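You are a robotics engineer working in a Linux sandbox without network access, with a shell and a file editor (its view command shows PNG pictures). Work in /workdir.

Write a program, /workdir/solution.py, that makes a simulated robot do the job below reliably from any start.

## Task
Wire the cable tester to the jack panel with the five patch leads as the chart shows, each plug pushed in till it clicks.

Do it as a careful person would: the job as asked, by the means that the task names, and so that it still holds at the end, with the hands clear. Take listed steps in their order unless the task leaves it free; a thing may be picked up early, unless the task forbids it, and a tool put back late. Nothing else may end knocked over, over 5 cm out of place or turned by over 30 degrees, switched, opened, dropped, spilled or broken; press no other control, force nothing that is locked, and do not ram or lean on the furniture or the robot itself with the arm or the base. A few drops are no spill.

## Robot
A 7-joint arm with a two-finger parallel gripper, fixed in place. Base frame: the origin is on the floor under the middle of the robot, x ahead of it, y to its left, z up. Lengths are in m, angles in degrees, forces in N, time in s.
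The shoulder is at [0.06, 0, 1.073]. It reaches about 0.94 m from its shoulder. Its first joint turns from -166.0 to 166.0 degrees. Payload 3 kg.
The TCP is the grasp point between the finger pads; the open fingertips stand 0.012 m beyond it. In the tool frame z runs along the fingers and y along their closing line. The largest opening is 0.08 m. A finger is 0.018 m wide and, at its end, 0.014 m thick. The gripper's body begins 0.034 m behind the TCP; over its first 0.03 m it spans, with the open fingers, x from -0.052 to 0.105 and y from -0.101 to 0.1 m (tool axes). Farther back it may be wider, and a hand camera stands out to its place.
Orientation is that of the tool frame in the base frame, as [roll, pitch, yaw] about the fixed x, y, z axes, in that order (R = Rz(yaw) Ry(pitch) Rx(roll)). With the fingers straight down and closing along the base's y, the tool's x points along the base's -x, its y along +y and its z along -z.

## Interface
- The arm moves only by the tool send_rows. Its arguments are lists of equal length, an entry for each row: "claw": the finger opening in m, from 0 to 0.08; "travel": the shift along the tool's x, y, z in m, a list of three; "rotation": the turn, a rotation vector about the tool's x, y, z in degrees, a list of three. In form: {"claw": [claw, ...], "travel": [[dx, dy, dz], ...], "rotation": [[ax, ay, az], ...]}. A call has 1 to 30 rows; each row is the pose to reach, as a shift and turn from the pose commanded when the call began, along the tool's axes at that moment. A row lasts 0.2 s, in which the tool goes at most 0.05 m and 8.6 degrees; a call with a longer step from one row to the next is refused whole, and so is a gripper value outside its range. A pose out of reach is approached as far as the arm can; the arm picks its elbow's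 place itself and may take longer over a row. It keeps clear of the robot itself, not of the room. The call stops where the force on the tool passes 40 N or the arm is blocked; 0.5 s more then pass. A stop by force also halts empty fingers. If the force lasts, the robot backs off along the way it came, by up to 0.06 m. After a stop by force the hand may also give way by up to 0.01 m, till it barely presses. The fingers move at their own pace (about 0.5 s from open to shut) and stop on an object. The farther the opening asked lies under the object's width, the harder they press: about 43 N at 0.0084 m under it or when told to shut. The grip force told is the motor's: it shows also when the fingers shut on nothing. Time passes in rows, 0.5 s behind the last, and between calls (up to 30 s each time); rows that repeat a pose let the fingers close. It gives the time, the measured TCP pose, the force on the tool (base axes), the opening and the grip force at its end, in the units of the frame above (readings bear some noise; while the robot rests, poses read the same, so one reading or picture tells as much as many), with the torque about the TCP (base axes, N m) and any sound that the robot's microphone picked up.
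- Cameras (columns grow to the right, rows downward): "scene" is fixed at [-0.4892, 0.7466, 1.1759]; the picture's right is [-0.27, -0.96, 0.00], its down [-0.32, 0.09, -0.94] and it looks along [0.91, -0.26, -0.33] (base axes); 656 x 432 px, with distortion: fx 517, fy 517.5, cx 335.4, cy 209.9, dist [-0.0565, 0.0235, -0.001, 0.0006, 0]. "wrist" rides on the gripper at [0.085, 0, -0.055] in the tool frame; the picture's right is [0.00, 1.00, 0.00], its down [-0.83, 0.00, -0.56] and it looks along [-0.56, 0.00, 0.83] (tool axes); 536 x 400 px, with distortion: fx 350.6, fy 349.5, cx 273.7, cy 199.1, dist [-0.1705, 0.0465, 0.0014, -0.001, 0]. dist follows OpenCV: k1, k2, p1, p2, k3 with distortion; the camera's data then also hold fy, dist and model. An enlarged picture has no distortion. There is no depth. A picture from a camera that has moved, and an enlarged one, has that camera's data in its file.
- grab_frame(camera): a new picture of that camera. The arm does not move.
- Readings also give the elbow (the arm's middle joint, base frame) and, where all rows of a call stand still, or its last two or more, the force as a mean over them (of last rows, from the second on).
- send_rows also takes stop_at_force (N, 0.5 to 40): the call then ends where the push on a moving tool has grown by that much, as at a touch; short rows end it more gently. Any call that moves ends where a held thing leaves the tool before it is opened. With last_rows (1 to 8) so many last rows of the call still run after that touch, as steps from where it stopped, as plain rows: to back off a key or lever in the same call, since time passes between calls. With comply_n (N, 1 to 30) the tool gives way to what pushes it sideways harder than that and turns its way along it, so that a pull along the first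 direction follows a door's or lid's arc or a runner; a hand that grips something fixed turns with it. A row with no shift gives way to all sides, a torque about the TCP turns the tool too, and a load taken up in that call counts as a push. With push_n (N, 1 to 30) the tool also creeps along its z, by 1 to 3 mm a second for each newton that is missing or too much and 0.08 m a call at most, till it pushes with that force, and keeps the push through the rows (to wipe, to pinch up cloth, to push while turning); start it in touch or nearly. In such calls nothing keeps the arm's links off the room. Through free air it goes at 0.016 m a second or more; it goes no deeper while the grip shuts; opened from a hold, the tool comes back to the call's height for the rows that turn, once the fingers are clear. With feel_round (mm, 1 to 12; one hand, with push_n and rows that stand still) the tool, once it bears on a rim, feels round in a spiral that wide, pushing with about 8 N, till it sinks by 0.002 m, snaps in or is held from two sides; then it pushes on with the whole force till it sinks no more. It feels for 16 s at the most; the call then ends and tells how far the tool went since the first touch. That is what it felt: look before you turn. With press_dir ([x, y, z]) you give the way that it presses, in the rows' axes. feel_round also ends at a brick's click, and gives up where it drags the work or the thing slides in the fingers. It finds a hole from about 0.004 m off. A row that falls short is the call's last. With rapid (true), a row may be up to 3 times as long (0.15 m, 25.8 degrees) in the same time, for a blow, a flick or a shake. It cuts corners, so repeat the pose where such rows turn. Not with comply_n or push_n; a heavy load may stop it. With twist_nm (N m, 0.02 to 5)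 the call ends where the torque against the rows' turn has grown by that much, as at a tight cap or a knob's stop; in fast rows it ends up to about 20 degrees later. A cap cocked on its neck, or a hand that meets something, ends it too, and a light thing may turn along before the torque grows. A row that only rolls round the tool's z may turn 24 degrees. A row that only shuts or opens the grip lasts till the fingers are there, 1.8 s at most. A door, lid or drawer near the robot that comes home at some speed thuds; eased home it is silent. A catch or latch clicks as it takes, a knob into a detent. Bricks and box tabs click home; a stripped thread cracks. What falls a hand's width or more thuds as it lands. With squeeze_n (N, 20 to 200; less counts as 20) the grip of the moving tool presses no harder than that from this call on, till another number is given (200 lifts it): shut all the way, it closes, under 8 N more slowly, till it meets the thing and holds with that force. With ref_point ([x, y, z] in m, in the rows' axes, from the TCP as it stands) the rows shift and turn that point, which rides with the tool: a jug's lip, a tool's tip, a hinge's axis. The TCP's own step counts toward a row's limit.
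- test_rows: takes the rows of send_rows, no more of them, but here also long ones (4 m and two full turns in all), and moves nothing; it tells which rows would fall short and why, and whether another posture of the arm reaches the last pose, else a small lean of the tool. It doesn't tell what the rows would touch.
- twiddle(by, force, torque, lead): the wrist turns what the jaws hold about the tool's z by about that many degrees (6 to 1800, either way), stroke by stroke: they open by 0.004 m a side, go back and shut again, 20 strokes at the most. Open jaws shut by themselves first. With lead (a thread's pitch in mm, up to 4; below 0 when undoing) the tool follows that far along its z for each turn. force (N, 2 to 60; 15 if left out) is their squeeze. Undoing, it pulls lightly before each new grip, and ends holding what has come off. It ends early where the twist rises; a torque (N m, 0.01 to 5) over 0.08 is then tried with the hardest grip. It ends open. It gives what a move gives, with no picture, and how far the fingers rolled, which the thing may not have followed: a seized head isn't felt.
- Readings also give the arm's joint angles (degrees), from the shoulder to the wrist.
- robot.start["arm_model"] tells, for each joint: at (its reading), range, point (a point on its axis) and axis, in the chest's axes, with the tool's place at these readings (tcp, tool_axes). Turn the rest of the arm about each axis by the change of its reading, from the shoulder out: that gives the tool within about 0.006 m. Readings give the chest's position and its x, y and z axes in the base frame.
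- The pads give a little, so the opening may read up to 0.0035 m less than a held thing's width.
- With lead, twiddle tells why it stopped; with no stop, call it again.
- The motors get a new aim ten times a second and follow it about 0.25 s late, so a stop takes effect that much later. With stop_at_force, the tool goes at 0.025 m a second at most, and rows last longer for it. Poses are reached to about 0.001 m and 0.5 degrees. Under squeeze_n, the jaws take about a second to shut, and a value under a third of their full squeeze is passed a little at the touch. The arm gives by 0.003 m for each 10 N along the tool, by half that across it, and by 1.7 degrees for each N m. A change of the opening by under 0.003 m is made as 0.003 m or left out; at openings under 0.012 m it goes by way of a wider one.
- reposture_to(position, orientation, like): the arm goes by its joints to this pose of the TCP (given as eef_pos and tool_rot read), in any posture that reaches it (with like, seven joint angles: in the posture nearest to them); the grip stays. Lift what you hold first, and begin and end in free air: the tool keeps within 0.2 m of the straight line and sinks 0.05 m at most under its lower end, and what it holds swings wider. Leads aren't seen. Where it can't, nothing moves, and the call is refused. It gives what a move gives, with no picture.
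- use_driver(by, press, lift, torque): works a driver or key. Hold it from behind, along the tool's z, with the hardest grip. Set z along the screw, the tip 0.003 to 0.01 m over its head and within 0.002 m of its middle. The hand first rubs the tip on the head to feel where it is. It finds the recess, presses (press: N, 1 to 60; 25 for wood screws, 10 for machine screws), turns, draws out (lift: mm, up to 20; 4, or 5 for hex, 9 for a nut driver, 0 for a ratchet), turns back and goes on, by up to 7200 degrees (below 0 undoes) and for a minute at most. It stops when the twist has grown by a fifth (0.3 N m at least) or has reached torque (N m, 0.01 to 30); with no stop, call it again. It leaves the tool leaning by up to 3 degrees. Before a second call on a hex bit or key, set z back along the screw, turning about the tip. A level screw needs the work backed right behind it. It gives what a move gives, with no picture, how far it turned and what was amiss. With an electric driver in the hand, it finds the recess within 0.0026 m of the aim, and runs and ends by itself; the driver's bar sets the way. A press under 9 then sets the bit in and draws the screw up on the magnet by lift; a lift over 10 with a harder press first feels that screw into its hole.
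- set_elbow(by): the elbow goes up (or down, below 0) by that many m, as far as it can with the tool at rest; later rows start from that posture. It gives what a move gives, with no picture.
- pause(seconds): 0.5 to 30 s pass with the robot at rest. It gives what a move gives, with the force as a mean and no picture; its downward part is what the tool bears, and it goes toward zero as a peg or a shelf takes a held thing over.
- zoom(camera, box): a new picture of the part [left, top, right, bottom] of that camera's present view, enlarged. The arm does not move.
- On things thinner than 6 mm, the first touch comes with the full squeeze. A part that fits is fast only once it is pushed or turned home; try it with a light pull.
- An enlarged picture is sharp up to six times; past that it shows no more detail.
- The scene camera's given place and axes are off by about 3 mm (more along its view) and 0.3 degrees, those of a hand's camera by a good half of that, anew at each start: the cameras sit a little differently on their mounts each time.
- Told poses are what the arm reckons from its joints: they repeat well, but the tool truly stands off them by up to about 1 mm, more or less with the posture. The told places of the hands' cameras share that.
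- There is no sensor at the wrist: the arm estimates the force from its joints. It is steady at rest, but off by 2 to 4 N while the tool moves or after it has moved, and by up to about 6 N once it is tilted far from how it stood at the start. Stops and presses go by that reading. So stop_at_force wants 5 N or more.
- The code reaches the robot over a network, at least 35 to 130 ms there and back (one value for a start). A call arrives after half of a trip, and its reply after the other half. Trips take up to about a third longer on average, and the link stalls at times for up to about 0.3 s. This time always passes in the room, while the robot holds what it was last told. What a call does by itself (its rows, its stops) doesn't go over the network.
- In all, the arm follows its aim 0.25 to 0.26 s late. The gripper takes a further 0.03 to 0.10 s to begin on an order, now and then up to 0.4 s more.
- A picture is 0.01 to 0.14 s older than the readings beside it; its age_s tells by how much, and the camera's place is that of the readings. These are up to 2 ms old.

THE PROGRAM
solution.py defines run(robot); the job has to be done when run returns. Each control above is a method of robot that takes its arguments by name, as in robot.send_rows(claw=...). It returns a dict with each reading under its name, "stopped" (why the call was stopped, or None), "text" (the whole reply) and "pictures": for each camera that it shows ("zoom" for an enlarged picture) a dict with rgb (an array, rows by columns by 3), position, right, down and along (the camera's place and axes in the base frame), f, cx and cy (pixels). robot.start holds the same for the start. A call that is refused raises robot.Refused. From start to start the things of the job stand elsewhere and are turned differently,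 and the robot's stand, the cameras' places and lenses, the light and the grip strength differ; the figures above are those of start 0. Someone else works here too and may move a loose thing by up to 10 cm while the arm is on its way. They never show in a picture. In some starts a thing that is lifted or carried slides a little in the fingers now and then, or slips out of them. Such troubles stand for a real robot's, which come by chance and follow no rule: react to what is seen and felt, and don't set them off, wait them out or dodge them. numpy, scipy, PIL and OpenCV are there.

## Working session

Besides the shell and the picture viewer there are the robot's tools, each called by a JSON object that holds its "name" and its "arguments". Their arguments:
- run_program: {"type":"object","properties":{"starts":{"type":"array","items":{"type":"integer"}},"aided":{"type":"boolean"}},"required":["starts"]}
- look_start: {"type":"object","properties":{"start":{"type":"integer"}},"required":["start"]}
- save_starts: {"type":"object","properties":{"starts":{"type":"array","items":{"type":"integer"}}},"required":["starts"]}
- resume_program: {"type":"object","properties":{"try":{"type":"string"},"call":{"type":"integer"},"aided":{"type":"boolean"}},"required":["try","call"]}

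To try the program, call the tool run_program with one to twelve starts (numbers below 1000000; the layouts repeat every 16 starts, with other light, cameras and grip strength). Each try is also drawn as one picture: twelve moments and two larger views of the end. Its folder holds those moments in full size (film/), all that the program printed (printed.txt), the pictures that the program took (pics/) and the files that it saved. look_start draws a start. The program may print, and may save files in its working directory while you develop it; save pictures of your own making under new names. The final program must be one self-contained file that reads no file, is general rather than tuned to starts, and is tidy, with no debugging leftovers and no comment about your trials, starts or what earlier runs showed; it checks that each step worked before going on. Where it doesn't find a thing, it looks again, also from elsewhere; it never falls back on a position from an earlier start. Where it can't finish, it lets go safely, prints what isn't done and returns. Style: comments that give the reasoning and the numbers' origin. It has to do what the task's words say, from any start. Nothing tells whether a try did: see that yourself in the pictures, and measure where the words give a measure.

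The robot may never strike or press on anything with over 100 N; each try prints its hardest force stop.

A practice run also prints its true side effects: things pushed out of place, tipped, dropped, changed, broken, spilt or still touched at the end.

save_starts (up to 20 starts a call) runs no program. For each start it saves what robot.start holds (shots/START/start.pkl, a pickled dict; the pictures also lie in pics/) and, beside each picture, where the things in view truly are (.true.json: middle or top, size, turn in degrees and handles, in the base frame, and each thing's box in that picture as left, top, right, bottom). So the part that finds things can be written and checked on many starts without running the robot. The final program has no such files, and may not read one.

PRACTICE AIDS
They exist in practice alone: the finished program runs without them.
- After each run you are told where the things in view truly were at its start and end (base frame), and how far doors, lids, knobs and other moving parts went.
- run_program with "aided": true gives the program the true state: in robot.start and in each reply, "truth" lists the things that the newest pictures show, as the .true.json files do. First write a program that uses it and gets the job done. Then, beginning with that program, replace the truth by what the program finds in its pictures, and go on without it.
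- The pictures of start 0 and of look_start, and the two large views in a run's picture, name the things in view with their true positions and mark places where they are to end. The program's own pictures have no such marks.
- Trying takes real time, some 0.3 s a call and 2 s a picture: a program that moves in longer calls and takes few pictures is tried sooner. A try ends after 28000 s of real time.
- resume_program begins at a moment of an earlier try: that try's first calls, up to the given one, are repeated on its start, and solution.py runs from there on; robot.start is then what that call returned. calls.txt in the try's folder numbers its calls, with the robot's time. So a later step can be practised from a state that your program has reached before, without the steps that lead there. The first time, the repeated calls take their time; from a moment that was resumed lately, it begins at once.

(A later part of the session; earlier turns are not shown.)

{"name": "run_program", "arguments": {"starts": [1,18,3,20,5,22,7], "aided": true}}

```text
start 1: the program ran to its end; ended at 26 s after 21 calls; force stops 0; side effects: none; picture: runs/010_start1/film.png
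truly, at the start (base frame, m): red patch lead middle [0.203, 0.663, 0.743]; red patch plug middle [0.15, 0.541, 0.746], turned 145.0 degrees; red patch plug middle [0.104, 0.573, 0.746], turned 145.0 degrees; yellow patch lead middle [0.352, 0.525, 0.766]; yellow patch plug middle [0.263, 0.517, 0.746], turned 122.0 degrees; yellow patch plug middle [0.233, 0.564, 0.746], turned 122.0 degrees; white patch lead middle [0.355, 0.359, 0.743]; white patch plug middle [0.476, 0.304, 0.746], turned -126.0 degrees; white patch plug middle [0.443, 0.259, 0.746], turned -126.0 degrees; blue patch lead middle [0.639, 0.265, 0.743]; blue patch plug middle [0.587, 0.151, 0.746], turned 156.0 degrees; blue patch plug middle [0.536, 0.174, 0.746], turned 156.0 degrees; grey patch lead middle [0.817, 0.199, 0.743]; grey patch plug middle [0.755, 0.081, 0.746], turned 140.0 degrees; grey patch plug middle [0.712, 0.117, 0.746], turned 140.0 degrees
truly, at the end (base frame, m): red patch lead middle [0.203, 0.663, 0.743]; red patch plug middle [0.15, 0.541, 0.746], turned 145.0 degrees; red patch plug middle [0.104, 0.573, 0.746], turned 145.0 degrees; yellow patch lead middle [0.352, 0.525, 0.766]; yellow patch plug middle [0.263, 0.517, 0.746], turned 122.0 degrees; yellow patch plug middle [0.233, 0.564, 0.746], turned 122.0 degrees; white patch lead middle [0.355, 0.359, 0.743]; white patch plug middle [0.476, 0.304, 0.746], turned -126.0 degrees; white patch plug middle [0.443, 0.259, 0.746], turned -126.0 degrees; blue patch lead middle [0.639, 0.265, 0.743]; blue patch plug middle [0.587, 0.151, 0.746], turned 156.0 degrees; blue patch plug middle [0.536, 0.174, 0.746], turned 156.0 degrees; grey patch lead middle [0.817, 0.199, 0.743]; grey patch plug middle [0.755, 0.081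, 0.746], turned 140.0 degrees; grey patch plug middle [0.712, 0.117, 0.746], turned 140.0 degrees
False [0.84 0.16 0.29 0.55 0.55 0.82 0.87] [0.3455 0.5455 0.784 ] 45.38 [-1.800e-03 -2.439e-01 -1.000e-04] 0.03 face dist 0.589 lat -0.18

start 18: the program ran to its end; ended at 24 s after 21 calls; force stops 0; side effects: none; picture: runs/010_start18/film.png
truly, at the start (base frame, m): red patch lead middle [0.719, 0.385, 0.743]; red patch plug middle [0.608, 0.311, 0.746], turned 112.0 degrees; red patch plug middle [0.587, 0.363, 0.746], turned 112.0 degrees; yellow patch lead middle [0.552, 0.184, 0.743]; yellow patch plug middle [0.469, 0.076, 0.746], turned 112.0 degrees; yellow patch plug middle [0.448, 0.128, 0.746], turned 112.0 degrees; white patch lead middle [0.395, -0.022, 0.743]; white patch plug middle [0.452, -0.143, 0.746], turned -167.0 degrees; white patch plug middle [0.398, -0.156, 0.746], turned -167.0 degrees; blue patch lead middle [0.594, -0.386, 0.743]; blue patch plug middle [0.461, -0.383, 0.746], turned 77.0 degrees; blue patch plug middle [0.474, -0.329, 0.746], turned 77.0 degrees; grey patch lead middle [0.537, -0.493, 0.743]; grey patch plug middle [0.411, -0.537, 0.746], turned 97.0 degrees; grey patch plug middle [0.405, -0.481, 0.746], turned 97.0 degrees; wiring chart middle [0.813, -0.087, 0.873], turned -100.0 degrees
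truly, at the end (base frame, m): red patch lead middle [0.719, 0.385, 0.743]; red patch plug middle [0.608, 0.311, 0.746], turned 112.0 degrees; red patch plug middle [0.587, 0.363, 0.746], turned 112.0 degrees; yellow patch lead middle [0.552, 0.184, 0.743]; yellow patch plug middle [0.469, 0.076, 0.746], turned 112.0 degrees; yellow patch plug middle [0.448, 0.128, 0.746], turned 112.0 degrees; white patch lead middle [0.395, -0.022, 0.743]; white patch plug middle [0.452, -0.143, 0.746], turned -167.0 degrees; white patch plug middle [0.398, -0.156, 0.746], turned -167.0 degrees; blue patch lead middle [0.594, -0.386, 0.743]; blue patch plug middle [0.461, -0.383, 0.746], turned 77.0 degrees; blue patch plug middle [0.474, -0.329, 0.746], turned 77.0 degrees; grey patch lead middle [0.537, -0.493, 0.743]; grey patch plug middle [0.411, -0.537, 0.746], turned 97.0 degrees; grey patch plug middle [0.405, -0.481, 0.746], turned 97.0 degrees
True [0.87 0.23 0.26 0.55 0.63 0.89 0.87] [0.5291 0.0418 0.7836] -0.1 [ 0.0003 -0.2438 -0.0004] -0.02 face dist 0.469 lat -0.043

start 3: the program ran to its end; ended at 26 s after 21 calls; force stops 0; side effects: none; picture: runs/010_start3/film.png
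truly, at the start (base frame, m): red patch lead middle [0.245, 0.556, 0.743]; red patch plug middle [0.186, 0.438, 0.746], turned 144.0 degrees; red patch plug middle [0.141, 0.47, 0.746], turned 139.0 degrees; yellow patch lead middle [0.343, 0.578, 0.744]; yellow patch plug middle [0.344, 0.442, 0.746], turned 172.0 degrees; yellow patch plug middle [0.294, 0.459, 0.746], turned 171.0 degrees; white patch lead middle [0.416, 0.141, 0.743]; white patch plug middle [0.547, 0.111, 0.746], turned -115.0 degrees; white patch plug middle [0.523, 0.061, 0.746], turned -115.0 degrees; blue patch lead middle [0.774, 0.028, 0.743]; blue patch plug middle [0.67, -0.052, 0.746], turned 119.0 degrees; blue patch plug middle [0.643, -0.003, 0.746], turned 119.0 degrees; grey patch lead middle [0.824, -0.06, 0.743]; grey patch plug middle [0.722, -0.147, 0.746], turned 118.0 degrees; grey patch plug middle [0.696, -0.097, 0.746], turned 118.0 degrees; wiring chart middle [0.733, 0.387, 0.873], turned -59.0 degrees
truly, at the end (base frame, m): red patch lead middle [0.245, 0.556, 0.743]; red patch plug middle [0.186, 0.438, 0.746], turned 144.0 degrees; red patch plug middle [0.141, 0.47, 0.746], turned 139.0 degrees; yellow patch lead middle [0.343, 0.578, 0.744]; yellow patch plug middle [0.344, 0.442, 0.746], turned 172.0 degrees; yellow patch plug middle [0.294, 0.459, 0.746], turned 171.0 degrees; white patch lead middle [0.416, 0.141, 0.743]; white patch plug middle [0.547, 0.111, 0.746], turned -115.0 degrees; white patch plug middle [0.523, 0.061, 0.746], turned -115.0 degrees; blue patch lead middle [0.774, 0.028, 0.743]; blue patch plug middle [0.67, -0.052, 0.746], turned 119.0 degrees; blue patch plug middle [0.643, -0.003, 0.746], turned 119.0 degrees; grey patch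 lead middle [0.824, -0.06, 0.743]; grey patch plug middle [0.722, -0.147, 0.746], turned 118.0 degrees; grey patch plug middle [0.696, -0.097, 0.746], turned 118.0 degrees
True [0.87 0.26 0.31 0.74 0.76 0.92 0.97] [0.451  0.2974 0.7834] 44.32 [ 0.0022 -0.2438  0.0003] 0.02 face dist 0.488 lat 0.06

start 20: the program ran to its end; ended at 25 s after 21 calls; force stops 0; side effects: none; picture: runs/010_start20/film.png
truly, at the start (base frame, m): red patch lead middle [0.297, 0.478, 0.743]; red patch plug middle [0.188, 0.401, 0.746], turned 114.0 degrees; red patch plug middle [0.166, 0.452, 0.746], turned 114.0 degrees; yellow patch lead middle [0.309, 0.413, 0.745]; yellow patch plug middle [0.292, 0.279, 0.747], turned 155.0 degrees; yellow patch plug middle [0.241, 0.303, 0.746], turned 155.0 degrees; white patch lead middle [0.342, 0.307, 0.743]; white patch plug middle [0.436, 0.212, 0.746], turned -147.0 degrees; white patch plug middle [0.388, 0.182, 0.746], turned -147.0 degrees; blue patch lead middle [0.758, 0.095, 0.744]; blue patch plug middle [0.712, -0.028, 0.746], turned 145.0 degrees; blue patch plug middle [0.663, 0.0, 0.746], turned 147.0 degrees; grey patch lead middle [0.801, 0.003, 0.744]; grey patch plug middle [0.813, -0.132, 0.746], turned 174.0 degrees; grey patch plug middle [0.758, -0.12, 0.746], turned 173.0 degrees
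truly, at the end (base frame, m): red patch lead middle [0.297, 0.478, 0.743]; red patch plug middle [0.188, 0.401, 0.746], turned 114.0 degrees; red patch plug middle [0.166, 0.452, 0.746], turned 114.0 degrees; yellow patch lead middle [0.309, 0.413, 0.745]; yellow patch plug middle [0.292, 0.279, 0.747], turned 155.0 degrees; yellow patch plug middle [0.241, 0.303, 0.746], turned 155.0 degrees; white patch lead middle [0.342, 0.307, 0.743]; white patch plug middle [0.436, 0.212, 0.746], turned -147.0 degrees; white patch plug middle [0.388, 0.182, 0.746], turned -147.0 degrees; blue patch lead middle [0.758, 0.095, 0.744]; blue patch plug middle [0.712, -0.028, 0.746], turned 145.0 degrees; blue patch plug middle [0.663, 0.0, 0.746], turned 147.0 degrees; grey patch lead middle [0.801, 0.003, 0.744]; grey patch plug middle [0.813, -0.132, 0.746], turned 174.0 degrees; grey patch plug middle [0.758, -0.12, 0.746], turned 173.0 degrees
True [0.84 0.26 0.33 0.63 0.63 0.97 0.87] [0.4148 0.3329 0.7836] 45.17 [-6.000e-04 -2.439e-01 -2.000e-04] 0.05 face dist 0.486 lat 0.017

start 5: the program ran to its end; ended at 26 s after 21 calls; force stops 0; side effects: none; picture: runs/010_start5/film.png
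truly, at the start (base frame, m): red patch lead middle [0.387, 0.663, 0.743]; red patch plug middle [0.267, 0.606, 0.746], turned 103.0 degrees; red patch plug middle [0.254, 0.661, 0.746], turned 103.0 degrees; yellow patch lead middle [0.377, 0.498, 0.743]; yellow patch plug middle [0.266, 0.423, 0.746], turned 110.0 degrees; yellow patch plug middle [0.247, 0.475, 0.746], turned 110.0 degrees; white patch lead middle [0.399, 0.178, 0.743]; white patch plug middle [0.524, 0.133, 0.746], turned -122.0 degrees; white patch plug middle [0.495, 0.085, 0.746], turned -122.0 degrees; blue patch lead middle [0.823, 0.113, 0.743]; blue patch plug middle [0.76, -0.004, 0.746], turned 140.0 degrees; blue patch plug middle [0.717, 0.032, 0.746], turned 139.0 degrees; grey patch lead middle [0.743, -0.032, 0.743]; grey patch plug middle [0.656, -0.062, 0.746], turned 141.0 degrees; grey patch plug middle [0.613, -0.026, 0.746], turned 141.0 degrees
truly, at the end (base frame, m): red patch lead middle [0.387, 0.663, 0.743]; red patch plug middle [0.267, 0.606, 0.746], turned 103.0 degrees; red patch plug middle [0.254, 0.661, 0.746], turned 103.0 degrees; yellow patch lead middle [0.377, 0.498, 0.743]; yellow patch plug middle [0.266, 0.423, 0.746], turned 110.0 degrees; yellow patch plug middle [0.247, 0.475, 0.746], turned 110.0 degrees; white patch lead middle [0.399, 0.178, 0.743]; white patch plug middle [0.524, 0.133, 0.746], turned -122.0 degrees; white patch plug middle [0.495, 0.085, 0.746], turned -122.0 degrees; blue patch lead middle [0.823, 0.113, 0.743]; blue patch plug middle [0.76, -0.004, 0.746], turned 140.0 degrees; blue patch plug middle [0.717, 0.032, 0.746], turned 139.0 degrees; grey patch lead middle [0.743, -0.032, 0.743]; grey patch plug middle [0.656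, -0.062, 0.746], turned 141.0 degrees; grey patch plug middle [0.613, -0.026, 0.746], turned 141.0 degrees
True [0.86 0.25 0.31 0.68 0.63 0.87 0.84] [0.4154 0.3328 0.7834] 44.94 [-2.000e-04 -2.441e-01 -1.000e-04] -0.15 face dist 0.487 lat 0.015

start 22: the program ran to its end; ended at 26 s after 21 calls; force stops 0; side effects: none; picture: runs/010_start22/film.png
truly, at the start (base frame, m): red patch lead middle [0.187, 0.615, 0.743]; red patch plug middle [0.163, 0.484, 0.746], turned 158.0 degrees; red patch plug middle [0.112, 0.505, 0.746], turned 158.0 degrees; yellow patch lead middle [0.366, 0.491, 0.743]; yellow patch plug middle [0.275, 0.39, 0.746], turned 120.0 degrees; yellow patch plug middle [0.247, 0.439, 0.746], turned 120.0 degrees; white patch lead middle [0.397, 0.303, 0.743]; white patch plug middle [0.5, 0.216, 0.746], turned -145.0 degrees; white patch plug middle [0.454, 0.184, 0.746], turned -145.0 degrees; blue patch lead middle [0.745, 0.041, 0.744]; blue patch plug middle [0.622, -0.01, 0.746], turned 101.0 degrees; blue patch plug middle [0.612, 0.045, 0.746], turned 100.0 degrees; grey patch lead middle [0.837, 0.022, 0.744]; grey patch plug middle [0.842, -0.112, 0.746], turned 170.0 degrees; grey patch plug middle [0.787, -0.102, 0.747], turned 170.0 degrees
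truly, at the end (base frame, m): red patch lead middle [0.187, 0.615, 0.743]; red patch plug middle [0.163, 0.484, 0.746], turned 158.0 degrees; red patch plug middle [0.112, 0.505, 0.746], turned 158.0 degrees; yellow patch lead middle [0.366, 0.491, 0.743]; yellow patch plug middle [0.275, 0.39, 0.746], turned 120.0 degrees; yellow patch plug middle [0.247, 0.439, 0.746], turned 120.0 degrees; white patch lead middle [0.397, 0.303, 0.743]; white patch plug middle [0.5, 0.216, 0.746], turned -145.0 degrees; white patch plug middle [0.454, 0.184, 0.746], turned -145.0 degrees; blue patch lead middle [0.745, 0.041, 0.744]; blue patch plug middle [0.622, -0.01, 0.746], turned 101.0 degrees; blue patch plug middle [0.612, 0.045, 0.746], turned 100.0 degrees; grey patch lead middle [0.837, 0.022, 0.744]; grey patch plug middle [0.842, -0.112, 0.746], turned 170.0 degrees; grey patch plug middle [0.787, -0.102, 0.747], turned 170.0 degrees
True [0.87 0.17 0.28 0.47 0.55 0.71 0.82] [0.4148 0.3324 0.7833] 44.88 [ 6.00e-04 -2.44e-01  1.00e-04] 0.02 face dist 0.486 lat 0.015

start 7: the program ran to its end; ended at 25 s after 21 calls; force stops 0; side effects: none; picture: runs/010_start7/film.png
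truly, at the start (base frame, m): red patch lead middle [0.204, 0.548, 0.743]; red patch plug middle [0.166, 0.42, 0.746], turned 152.0 degrees; red patch plug middle [0.117, 0.446, 0.746], turned 152.0 degrees; yellow patch lead middle [0.364, 0.516, 0.743]; yellow patch plug middle [0.261, 0.431, 0.746], turned 117.0 degrees; yellow patch plug middle [0.236, 0.481, 0.746], turned 117.0 degrees; white patch lead middle [0.498, 0.179, 0.743]; white patch plug middle [0.569, 0.062, 0.746], turned -170.0 degrees; white patch plug middle [0.514, 0.052, 0.746], turned -170.0 degrees; blue patch lead middle [0.762, 0.02, 0.746]; blue patch plug middle [0.662, -0.076, 0.747], turned 123.0 degrees; blue patch plug middle [0.639, -0.017, 0.747], turned 122.0 degrees; grey patch lead middle [0.759, -0.011, 0.743]; grey patch plug middle [0.769, -0.143, 0.746], turned 170.0 degrees; grey patch plug middle [0.713, -0.137, 0.746], turned 173.0 degrees; wiring chart middle [0.662, 0.546, 0.873], turned -44.0 degrees
truly, at the end (base frame, m): red patch lead middle [0.204, 0.548, 0.743]; red patch plug middle [0.166, 0.42, 0.746], turned 152.0 degrees; red patch plug middle [0.117, 0.446, 0.746], turned 152.0 degrees; yellow patch lead middle [0.364, 0.516, 0.743]; yellow patch plug middle [0.261, 0.431, 0.746], turned 117.0 degrees; yellow patch plug middle [0.236, 0.481, 0.746], turned 117.0 degrees; white patch lead middle [0.498, 0.179, 0.743]; white patch plug middle [0.569, 0.062, 0.746], turned -170.0 degrees; white patch plug middle [0.514, 0.052, 0.746], turned -170.0 degrees; blue patch lead middle [0.762, 0.02, 0.746]; blue patch plug middle [0.662, -0.076, 0.747], turned 123.0 degrees; blue patch plug middle [0.639, -0.017, 0.747], turned 122.0 degrees; grey patch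 lead middle [0.759, -0.011, 0.743]; grey patch plug middle [0.769, -0.143, 0.746], turned 170.0 degrees; grey patch plug middle [0.713, -0.137, 0.746], turned 173.0 degrees
True [0.86 0.16 0.26 0.45 0.55 0.95 0.84] [0.4149 0.3334 0.7844] 44.87 [ 5.000e-04 -2.441e-01 -1.000e-04] 0.08 face dist 0.487 lat 0.014
```

{"name": "run_program", "arguments": {"starts": [25,10,27,12,13,30,31], "aided": true}}

```text
start 25: the program ran to its end; ended at 26 s after 21 calls; force stops 0; side effects: none; picture: runs/011_start25/film.png
truly, at the start (base frame, m): red patch lead middle [0.567, 0.293, 0.743]; red patch plug middle [0.436, 0.326, 0.746], turned 64.0 degrees; red patch plug middle [0.463, 0.374, 0.746], turned 64.0 degrees; yellow patch lead middle [0.641, 0.198, 0.743]; yellow patch plug middle [0.509, 0.175, 0.746], turned 89.0 degrees; yellow patch plug middle [0.512, 0.232, 0.746], turned 84.0 degrees; white patch lead middle [0.379, -0.045, 0.743]; white patch plug middle [0.425, -0.17, 0.746], turned -172.0 degrees; white patch plug middle [0.37, -0.178, 0.746], turned -172.0 degrees; blue patch lead middle [0.563, -0.353, 0.743]; blue patch plug middle [0.462, -0.324, 0.746], turned 93.0 degrees; blue patch plug middle [0.458, -0.268, 0.746], turned 93.0 degrees; grey patch lead middle [0.635, -0.479, 0.743]; grey patch plug middle [0.506, -0.513, 0.746], turned 93.0 degrees; grey patch plug middle [0.503, -0.457, 0.746], turned 93.0 degrees
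truly, at the end (base frame, m): red patch lead middle [0.567, 0.293, 0.743]; red patch plug middle [0.436, 0.326, 0.746], turned 64.0 degrees; red patch plug middle [0.463, 0.374, 0.746], turned 64.0 degrees; yellow patch lead middle [0.641, 0.198, 0.743]; yellow patch plug middle [0.509, 0.175, 0.746], turned 89.0 degrees; yellow patch plug middle [0.512, 0.232, 0.746], turned 84.0 degrees; white patch lead middle [0.379, -0.045, 0.743]; white patch plug middle [0.425, -0.17, 0.746], turned -172.0 degrees; white patch plug middle [0.37, -0.178, 0.746], turned -172.0 degrees; blue patch lead middle [0.563, -0.353, 0.743]; blue patch plug middle [0.462, -0.324, 0.746], turned 93.0 degrees; blue patch plug middle [0.458, -0.268, 0.746], turned 93.0 degrees; grey patch lead middle [0.635, -0.479, 0.743]; grey patch plug middle [0.506, -0.513, 0.746], turned 93.0 degrees; grey patch plug middle [0.503, -0.457, 0.746], turned 93.0 degrees
True [0.88 0.23 0.31 0.79 0.66 0.92 0.89] [0.5286 0.042  0.7834] -0.13 [ 5.000e-04 -2.437e-01 -1.000e-04] -0.01 face dist 0.469 lat -0.043

start 10: the program ran to its end; ended at 25 s after 21 calls; force stops 0; side effects: none; picture: runs/011_start10/film.png
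truly, at the start (base frame, m): red patch lead middle [0.69, 0.298, 0.743]; red patch plug middle [0.557, 0.284, 0.746], turned 84.0 degrees; red patch plug middle [0.563, 0.34, 0.746], turned 84.0 degrees; yellow patch lead middle [0.544, 0.114, 0.743]; yellow patch plug middle [0.435, 0.046, 0.746], turned 63.0 degrees; yellow patch plug middle [0.461, 0.096, 0.746], turned 63.0 degrees; white patch lead middle [0.378, -0.084, 0.743]; white patch plug middle [0.476, -0.174, 0.746], turned -145.0 degrees; white patch plug middle [0.431, -0.206, 0.746], turned -145.0 degrees; blue patch lead middle [0.593, -0.395, 0.743]; blue patch plug middle [0.485, -0.447, 0.746], turned 120.0 degrees; blue patch plug middle [0.457, -0.399, 0.746], turned 120.0 degrees; grey patch lead middle [0.515, -0.484, 0.743]; grey patch plug middle [0.407, -0.491, 0.746], turned 110.0 degrees; grey patch plug middle [0.388, -0.438, 0.746], turned 109.0 degrees
truly, at the end (base frame, m): red patch lead middle [0.69, 0.298, 0.743]; red patch plug middle [0.557, 0.284, 0.746], turned 84.0 degrees; red patch plug middle [0.563, 0.34, 0.746], turned 84.0 degrees; yellow patch lead middle [0.544, 0.114, 0.743]; yellow patch plug middle [0.435, 0.046, 0.746], turned 63.0 degrees; yellow patch plug middle [0.461, 0.096, 0.746], turned 63.0 degrees; white patch lead middle [0.378, -0.084, 0.743]; white patch plug middle [0.476, -0.174, 0.746], turned -145.0 degrees; white patch plug middle [0.431, -0.206, 0.746], turned -145.0 degrees; blue patch lead middle [0.593, -0.395, 0.743]; blue patch plug middle [0.485, -0.447, 0.746], turned 120.0 degrees; blue patch plug middle [0.457, -0.399, 0.746], turned 120.0 degrees; grey patch lead middle [0.515, -0.484, 0.743]; grey patch plug middle [0.407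, -0.491, 0.746], turned 110.0 degrees; grey patch plug middle [0.388, -0.438, 0.746], turned 109.0 degrees
True [0.87 0.27 0.34 0.61 0.63 0.84 0.95] [ 0.5297 -0.0077  0.7835] 0.19 [-0.0015 -0.2439 -0.0003] 0.03 face dist 0.47 lat 0.009

start 27: the program ran to its end; ended at 28 s after 21 calls; force stops 0; side effects: none; picture: runs/011_start27/film.png
truly, at the start (base frame, m): red patch lead middle [0.624, 0.246, 0.744]; red patch plug middle [0.493, 0.214, 0.747], turned 95.0 degrees; red patch plug middle [0.495, 0.269, 0.746], turned 92.0 degrees; yellow patch lead middle [0.63, 0.208, 0.745]; yellow patch plug middle [0.539, 0.118, 0.746], turned 119.0 degrees; yellow patch plug middle [0.504, 0.155, 0.746], turned 124.0 degrees; white patch lead middle [0.558, -0.052, 0.743]; white patch plug middle [0.56, -0.186, 0.746], turned 169.0 degrees; white patch plug middle [0.505, -0.175, 0.746], turned 169.0 degrees; blue patch lead middle [0.632, -0.338, 0.744]; blue patch plug middle [0.532, -0.322, 0.746], turned 104.0 degrees; blue patch plug middle [0.518, -0.267, 0.746], turned 104.0 degrees; grey patch lead middle [0.653, -0.438, 0.743]; grey patch plug middle [0.525, -0.473, 0.746], turned 94.0 degrees; grey patch plug middle [0.522, -0.418, 0.746], turned 94.0 degrees
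truly, at the end (base frame, m): red patch lead middle [0.624, 0.246, 0.744]; red patch plug middle [0.493, 0.214, 0.747], turned 95.0 degrees; red patch plug middle [0.495, 0.269, 0.746], turned 92.0 degrees; yellow patch lead middle [0.63, 0.208, 0.745]; yellow patch plug middle [0.539, 0.118, 0.746], turned 119.0 degrees; yellow patch plug middle [0.504, 0.155, 0.746], turned 124.0 degrees; white patch lead middle [0.558, -0.052, 0.743]; white patch plug middle [0.56, -0.186, 0.746], turned 169.0 degrees; white patch plug middle [0.505, -0.175, 0.746], turned 169.0 degrees; blue patch lead middle [0.632, -0.338, 0.744]; blue patch plug middle [0.532, -0.322, 0.746], turned 104.0 degrees; blue patch plug middle [0.518, -0.267, 0.746], turned 104.0 degrees; grey patch lead middle [0.653, -0.438, 0.743]; grey patch plug middle [0.525, -0.473, 0.746], turned 94.0 degrees; grey patch plug middle [0.522, -0.418, 0.746], turned 94.0 degrees
True [0.85 0.23 0.28 0.76 0.82 0.92 0.97] [0.6297 0.0411 0.7839] -0.09 [-2.00e-04 -2.44e-01 -3.00e-04] -0.04 face dist 0.57 lat -0.042

start 12: the program ran to its end; ended at 25 s after 21 calls; force stops 0; side effects: none; picture: runs/011_start12/film.png
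truly, at the start (base frame, m): red patch lead middle [0.264, 0.462, 0.743]; red patch plug middle [0.171, 0.367, 0.746], turned 124.0 degrees; red patch plug middle [0.14, 0.413, 0.746], turned 123.0 degrees; yellow patch lead middle [0.37, 0.395, 0.811]; yellow patch plug middle [0.341, 0.312, 0.747], turned 133.0 degrees; yellow patch plug middle [0.303, 0.353, 0.748], turned 133.0 degrees; white patch lead middle [0.396, 0.23, 0.743]; white patch plug middle [0.512, 0.156, 0.746], turned -154.0 degrees; white patch plug middle [0.462, 0.131, 0.746], turned -154.0 degrees; blue patch lead middle [0.724, 0.062, 0.743]; blue patch plug middle [0.657, -0.051, 0.746], turned 141.0 degrees; blue patch plug middle [0.614, -0.015, 0.746], turned 141.0 degrees; grey patch lead middle [0.848, -0.069, 0.743]; grey patch plug middle [0.748, -0.158, 0.746], turned 120.0 degrees; grey patch plug middle [0.721, -0.109, 0.746], turned 120.0 degrees
truly, at the end (base frame, m): red patch lead middle [0.264, 0.462, 0.743]; red patch plug middle [0.171, 0.367, 0.746], turned 124.0 degrees; red patch plug middle [0.14, 0.413, 0.746], turned 123.0 degrees; yellow patch lead middle [0.37, 0.395, 0.811]; yellow patch plug middle [0.341, 0.312, 0.747], turned 133.0 degrees; yellow patch plug middle [0.303, 0.353, 0.748], turned 133.0 degrees; white patch lead middle [0.396, 0.23, 0.743]; white patch plug middle [0.512, 0.156, 0.746], turned -154.0 degrees; white patch plug middle [0.462, 0.131, 0.746], turned -154.0 degrees; blue patch lead middle [0.724, 0.062, 0.743]; blue patch plug middle [0.657, -0.051, 0.746], turned 141.0 degrees; blue patch plug middle [0.614, -0.015, 0.746], turned 141.0 degrees; grey patch lead middle [0.848, -0.069, 0.743]; grey patch plug middle [0.748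, -0.158, 0.746], turned 120.0 degrees; grey patch plug middle [0.721, -0.109, 0.746], turned 120.0 degrees
True [0.83 0.21 0.3  0.63 0.66 0.84 0.92] [0.4153 0.3329 0.7836] 44.8 [ 0.001  -0.2443  0.0003] 0.01 face dist 0.487 lat 0.014

start 13: the program ran to its end; ended at 28 s after 21 calls; force stops 0; side effects: none; picture: runs/011_start13/film.png
truly, at the start (base frame, m): red patch lead middle [0.224, 0.561, 0.743]; red patch plug middle [0.148, 0.453, 0.746], turned 136.0 degrees; red patch plug middle [0.115, 0.485, 0.746], turned 133.0 degrees; yellow patch lead middle [0.316, 0.565, 0.744]; yellow patch plug middle [0.274, 0.435, 0.746], turned 156.0 degrees; yellow patch plug middle [0.264, 0.456, 0.746], turned 169.0 degrees; white patch lead middle [0.327, 0.233, 0.743]; white patch plug middle [0.435, 0.154, 0.746], turned -138.0 degrees; white patch plug middle [0.394, 0.117, 0.746], turned -138.0 degrees; blue patch lead middle [0.634, 0.073, 0.744]; blue patch plug middle [0.582, 0.034, 0.746], turned 175.0 degrees; blue patch plug middle [0.526, 0.038, 0.746], turned 175.0 degrees; grey patch lead middle [0.88, 0.114, 0.743]; grey patch plug middle [0.889, -0.019, 0.746], turned 172.0 degrees; grey patch plug middle [0.834, -0.011, 0.746], turned 172.0 degrees
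truly, at the end (base frame, m): red patch lead middle [0.224, 0.561, 0.743]; red patch plug middle [0.148, 0.453, 0.746], turned 136.0 degrees; red patch plug middle [0.115, 0.485, 0.746], turned 133.0 degrees; yellow patch lead middle [0.316, 0.565, 0.744]; yellow patch plug middle [0.274, 0.435, 0.746], turned 156.0 degrees; yellow patch plug middle [0.264, 0.456, 0.746], turned 169.0 degrees; white patch lead middle [0.327, 0.233, 0.743]; white patch plug middle [0.435, 0.154, 0.746], turned -138.0 degrees; white patch plug middle [0.394, 0.117, 0.746], turned -138.0 degrees; blue patch lead middle [0.634, 0.073, 0.744]; blue patch plug middle [0.582, 0.034, 0.746], turned 175.0 degrees; blue patch plug middle [0.526, 0.038, 0.746], turned 175.0 degrees; grey patch lead middle [0.88, 0.114, 0.743]; grey patch plug middle [0.889, -0.019, 0.746], turned 172.0 degrees; grey patch plug middle [0.834, -0.011, 0.746], turned 172.0 degrees
True [0.84 0.19 0.3  0.61 0.61 0.95 0.92] [0.4147 0.3321 0.7833] 45.06 [ 2.000e-04 -2.434e-01 -1.000e-04] -0.08 face dist 0.486 lat 0.016

start 30: the program ran to its end; ended at 24 s after 21 calls; force stops 0; side effects: none; picture: runs/011_start30/film.png
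truly, at the start (base frame, m): red patch lead middle [0.601, 0.381, 0.743]; red patch plug middle [0.51, 0.283, 0.746], turned 125.0 degrees; red patch plug middle [0.478, 0.329, 0.746], turned 125.0 degrees; yellow patch lead middle [0.58, 0.196, 0.743]; yellow patch plug middle [0.459, 0.142, 0.746], turned 102.0 degrees; yellow patch plug middle [0.447, 0.197, 0.746], turned 102.0 degrees; white patch lead middle [0.473, -0.169, 0.743]; white patch plug middle [0.495, -0.301, 0.746], turned 178.0 degrees; white patch plug middle [0.439, -0.299, 0.746], turned 178.0 degrees; blue patch lead middle [0.629, -0.37, 0.743]; blue patch plug middle [0.534, -0.455, 0.746], turned 128.0 degrees; blue patch plug middle [0.499, -0.411, 0.746], turned 128.0 degrees; grey patch lead middle [0.53, -0.558, 0.743]; grey patch plug middle [0.403, -0.516, 0.746], turned 60.0 degrees; grey patch plug middle [0.431, -0.468, 0.746], turned 60.0 degrees
truly, at the end (base frame, m): red patch lead middle [0.601, 0.381, 0.743]; red patch plug middle [0.51, 0.283, 0.746], turned 125.0 degrees; red patch plug middle [0.478, 0.329, 0.746], turned 125.0 degrees; yellow patch lead middle [0.58, 0.196, 0.743]; yellow patch plug middle [0.459, 0.142, 0.746], turned 102.0 degrees; yellow patch plug middle [0.447, 0.197, 0.746], turned 102.0 degrees; white patch lead middle [0.473, -0.169, 0.743]; white patch plug middle [0.495, -0.301, 0.746], turned 178.0 degrees; white patch plug middle [0.439, -0.299, 0.746], turned 178.0 degrees; blue patch lead middle [0.629, -0.37, 0.743]; blue patch plug middle [0.534, -0.455, 0.746], turned 128.0 degrees; blue patch plug middle [0.499, -0.411, 0.746], turned 128.0 degrees; grey patch lead middle [0.53, -0.558, 0.743]; grey patch plug middle [0.403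, -0.516, 0.746], turned 60.0 degrees; grey patch plug middle [0.431, -0.468, 0.746], turned 60.0 degrees
True [0.82 0.16 0.29 0.55 0.55 0.89 0.92] [ 0.5288 -0.0074  0.7838] 0.49 [-0.0015 -0.2439  0.    ] 0.04 face dist 0.469 lat 0.011

start 31: the program ran to its end; ended at 25 s after 21 calls; force stops 0; side effects: none; picture: runs/011_start31/film.png
truly, at the start (base frame, m): red patch lead middle [0.254, 0.492, 0.743]; red patch plug middle [0.189, 0.37, 0.746], turned 119.0 degrees; red patch plug middle [0.162, 0.419, 0.746], turned 119.0 degrees; yellow patch lead middle [0.42, 0.514, 0.743]; yellow patch plug middle [0.308, 0.436, 0.746], turned 104.0 degrees; yellow patch plug middle [0.295, 0.49, 0.746], turned 104.0 degrees; white patch lead middle [0.457, 0.243, 0.743]; white patch plug middle [0.548, 0.14, 0.746], turned -165.0 degrees; white patch plug middle [0.494, 0.126, 0.746], turned -165.0 degrees; blue patch lead middle [0.697, 0.07, 0.745]; blue patch plug middle [0.625, 0.047, 0.746], turned 156.0 degrees; blue patch plug middle [0.573, 0.07, 0.746], turned 156.0 degrees; grey patch lead middle [0.763, -0.013, 0.743]; grey patch plug middle [0.67, -0.108, 0.746], turned 124.0 degrees; grey patch plug middle [0.639, -0.062, 0.746], turned 124.0 degrees
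truly, at the end (base frame, m): red patch lead middle [0.254, 0.492, 0.743]; red patch plug middle [0.189, 0.37, 0.746], turned 119.0 degrees; red patch plug middle [0.162, 0.419, 0.746], turned 119.0 degrees; yellow patch lead middle [0.42, 0.514, 0.743]; yellow patch plug middle [0.308, 0.436, 0.746], turned 104.0 degrees; yellow patch plug middle [0.295, 0.49, 0.746], turned 104.0 degrees; white patch lead middle [0.457, 0.243, 0.743]; white patch plug middle [0.548, 0.14, 0.746], turned -165.0 degrees; white patch plug middle [0.494, 0.126, 0.746], turned -165.0 degrees; blue patch lead middle [0.697, 0.07, 0.745]; blue patch plug middle [0.625, 0.047, 0.746], turned 156.0 degrees; blue patch plug middle [0.573, 0.07, 0.746], turned 156.0 degrees; grey patch lead middle [0.763, -0.013, 0.743]; grey patch plug middle [0.67, -0.108, 0.746], turned 124.0 degrees; grey patch plug middle [0.639, -0.062, 0.746], turned 124.0 degrees
True [0.86 0.27 0.32 0.71 0.71 0.92 0.89] [0.4157 0.333  0.7841] 45.1 [-6.000e-04 -2.443e-01 -2.000e-04] 0.04 face dist 0.487 lat 0.017
```

```bash
cd /workdir; ls runs
```

```text
002_start1
003_start2
004_start2
005_start2
006_start2
007_start2
009_start0
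009_start8
010_start1
010_start18
010_start20
010_start22
010_start3
010_start5
010_start7
011_start10
011_start12
011_start13
011_start25
011_start27
011_start30
011_start31
```

```bash
cd /workdir && cat dev/p1_geom.py
```

```text
import itertools

import cv2
import numpy as np
from scipy import ndimage
from scipy.optimize import least_squares, linear_sum_assignment
from scipy.spatial.transform import Rotation

UP = np.array([0.0, 0.0, 1.0])
GRAIN = 12.0  # grey levels added before a ratio, so that dark noise is no edge


# ---------------------------------------------------------------- geometry

def unit(v):
    v = np.asarray(v, float)
    return v / np.linalg.norm(v, axis=-1, keepdims=True)


def wrap(angle):
    """An angle in degrees, brought into -180..180."""
    return (angle + 180.0) % 360.0 - 180.0


def level(heading):
    """The horizontal unit vector with this heading."""
    return np.array([np.cos(np.radians(heading)), np.sin(np.radians(heading)), 0.0])


def heading_of(v):
    return float(np.degrees(np.arctan2(v[1], v[0])))


def turned(heading, pitch=0.0, roll=0.0):
    """Axes (x ahead, y left, z up) at a heading; a positive pitch raises x."""
    return Rotation.from_euler("ZYX", [heading, -pitch, roll], degrees=True).as_matrix()


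def tool_axes(heading, tilt=0.0, roll=0.0):
    """The hand pointing down, its camera trailing behind `heading`.

    A positive tilt swings the fingertips forward, so the hand leans back.
    """
    return turned(heading, 0.0, roll) @ turned(0.0, tilt) @ np.diag([-1.0, 1.0, -1.0])


def grid(*ranges):
    """All combinations of the values in `ranges`, one to a row."""
    return np.stack(np.meshgrid(*ranges, indexing="ij"), -1).reshape(-1, len(ranges))


def span(half, step):
    """Values from -half to half, zero among them."""
    n = int(round(half / step))
    return np.arange(-n, n + 1) * step


def along(a, b, n):
    """n points spread evenly from a to b."""
    return np.linspace(np.asarray(a, float), np.asarray(b, float), n)


class View:
    """A picture with its camera model; `shift` corrects the camera's place."""

    def __init__(self, picture, shift=(0.0, 0.0, 0.0)):
        self.rgb = np.ascontiguousarray(picture["rgb"])
        self.origin = np.asarray(picture["position"], float) + shift
        self.axes = np.array([picture["right"], picture["down"], picture["along"]], float)
        self.focal = np.array([picture["f"], picture.get("fy", picture["f"])], float)
        self.centre = np.array([picture["cx"], picture["cy"]], float)
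        self.dist = np.asarray(picture.get("dist", np.zeros(5)), float)
        self.size = np.array(self.rgb.shape[1::-1])
        self.colour = cv2.GaussianBlur(self.rgb.astype(np.float32), (0, 0), 0.7)
        self.grey = self.colour.mean(2)
        # On a log scale an edge has the same contrast in light and in shade.
        self.bright = np.log(self.grey + GRAIN)

    def project(self, points):
        c = (np.asarray(points, float) - self.origin) @ self.axes.T
        depth = np.maximum(c[..., 2], 1e-6)
        x, y = c[..., 0] / depth, c[..., 1] / depth
        k1, k2, p1, p2, k3 = self.dist
        # Far outside the picture the lens polynomial would fold back into it.
        r2 = np.minimum(x * x + y * y, 1.5)
        radial = 1 + r2 * (k1 + r2 * (k2 + r2 * k3))
        xy = np.clip(x * y, -1.0, 1.0)
        u = x * radial + 2 * p1 * xy + p2 * (r2 + 2 * np.minimum(x * x, 1.5))
        v = y * radial + 2 * p2 * xy + p1 * (r2 + 2 * np.minimum(y * y, 1.5))
        return np.stack([u, v], -1) * self.focal + self.centre

    def ray(self, pixels):
        pixels = np.asarray(pixels, float)
        matrix = np.array([[self.focal[0], 0, self.centre[0]],
                           [0, self.focal[1], self.centre[1]], [0, 0, 1.0]])
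        flat = cv2.undistortPoints(pixels.reshape(-1, 1, 2), matrix, self.dist)
        return flat.reshape(pixels.shape) @ self.axes[:2] + self.axes[2]

    def at_height(self, pixels, z):
        d = self.ray(pixels)
        return self.origin + d * (z - self.origin[2]) / d[..., 2:]

    def shows(self, pixels, margin=2):
        return ((pixels >= margin) & (pixels <= self.size - 1 - margin)).all(-1)

    def sample(self, layer, pixels):
        """A layer's values at any array of pixels, interpolated."""
        flat = np.clip(pixels.reshape(-1, 2), -5, 5000).astype(np.float32)
        # remap takes at most 32767 columns, so the list is folded into rows.
        folded = np.resize(flat, (len(flat) // 1024 + 1, 1024, 2))
        values = cv2.remap(layer, folded, None, cv2.INTER_LINEAR,
                           borderMode=cv2.BORDER_REPLICATE)
        values = values.reshape(-1, *layer.shape[2:])[:len(flat)]
        return values.reshape(*pixels.shape[:-1], *layer.shape[2:])


# ------------------------------------------------------------ edge fitting

class Outline:
    """Points on a thing's edges, in its own axes.

    Each has a tangent and a direction across the edge, toward the bright side
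    where one side is known to be brighter.
    """

    def __init__(self, segments, spacing):
        points, tangents, across, group = [], [], [], []
        for index, (a, b, side) in enumerate(segments):
            step = np.subtract(b, a)
            n = max(2, int(round(np.linalg.norm(step) / spacing)))
            points.append(along(a, b, n))
            tangents.append(np.tile(unit(step), (n, 1)))
            across.append(np.tile(unit(side), (n, 1)))
            group += [index] * n
        self.points, self.tangents, self.across = map(np.vstack, (points, tangents, across))
        self.group = np.array(group)

    def seen_in(self, view, origin, axes):
        """The points' pixels and the edges' unit normals there."""
        world = origin + self.points @ axes.T
        pixels = view.project(world)
        tangent = unit(view.project(world + 1e-4 * self.tangents @ axes.T) - pixels + 1e-12)
        normal = np.stack([-tangent[:, 1], tangent[:, 0]], -1)
        side = view.project(world + 1e-4 * self.across @ axes.T) - pixels
        return pixels, normal * np.where((normal * side).sum(1) < 0, -1.0, 1.0)[:, None]


def find_edges(view, pixels, normals, reach, least):
    """Where, within `reach` pixels along each normal, the picture brightens most.

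    `least` is the smallest relative step that counts. The place itself comes
    from the plain values, as a log scale would pull it toward the dark side.
    """
    steps = span(reach + 1.5, 0.5)
    profile = view.sample(view.grey, pixels[:, None] + normals[:, None] * steps[:, None])
    slope = profile[:, 4:] - profile[:, :-4]
    best = np.argmax(slope[:, 1:-1], 1) + 1
    rows = np.arange(len(pixels))
    before, peak, after = (slope[rows, best + k] for k in (-1, 0, 1))
    good = (peak > least * (profile[rows, best] + GRAIN)) & (peak >= before) & (peak >= after)
    fine = np.clip(0.5 * (before - after) / (before - 2 * peak + after - 1e-9), -0.5, 0.5)
    return (pixels + normals * (steps[best + 2] + 0.5 * fine)[:, None],
            good & view.shows(pixels, reach + 2))


def fit_outline(view, outline, pose_of, start, spread, reaches, usable=None, least=0.12):
    """Move an outline onto the picture's edges.

    pose_of turns the parameters into (origin, axes); `spread` is how far each
    may be expected to lie from `start`. Returns the parameters and, for each
    point, whether it ended within 0.7 pixels of an edge.
    """
    start, spread = np.asarray(start, float), np.asarray(spread, float)
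    scaled = np.zeros(len(start))
    for reach in reaches:
        pixels, normals = outline.seen_in(view, *pose_of(start + scaled * spread))
        edges, good = find_edges(view, pixels, normals, reach, least)
        if usable is not None:
            good &= usable

        def misses(s):
            origin, axes = pose_of(start + s * spread)
            return ((view.project(origin + outline.points @ axes.T) - edges) * normals).sum(1)

        scaled = least_squares(lambda s: np.r_[misses(s)[good], 0.3 * s], scaled, loss="cauchy",
                               f_scale=max(0.3, reach / 6), diff_step=None, max_nfev=20).x
    return start + scaled * spread, good & (np.abs(misses(scaled)) < 0.7)


def edge_scores(view, outline, origins, axes, width):
    """How well the outline lies on brightening edges, for many origins at once."""
    _, normals = outline.seen_in(view, origins.mean(0), axes)
    pixels = view.project(origins[:, None] + outline.points @ axes.T)
    step = (view.sample(view.bright, pixels + width * normals)
            - view.sample(view.bright, pixels - width * normals))
    return (np.clip(step, -0.4, 0.4) * view.shows(pixels)).mean(1)
```

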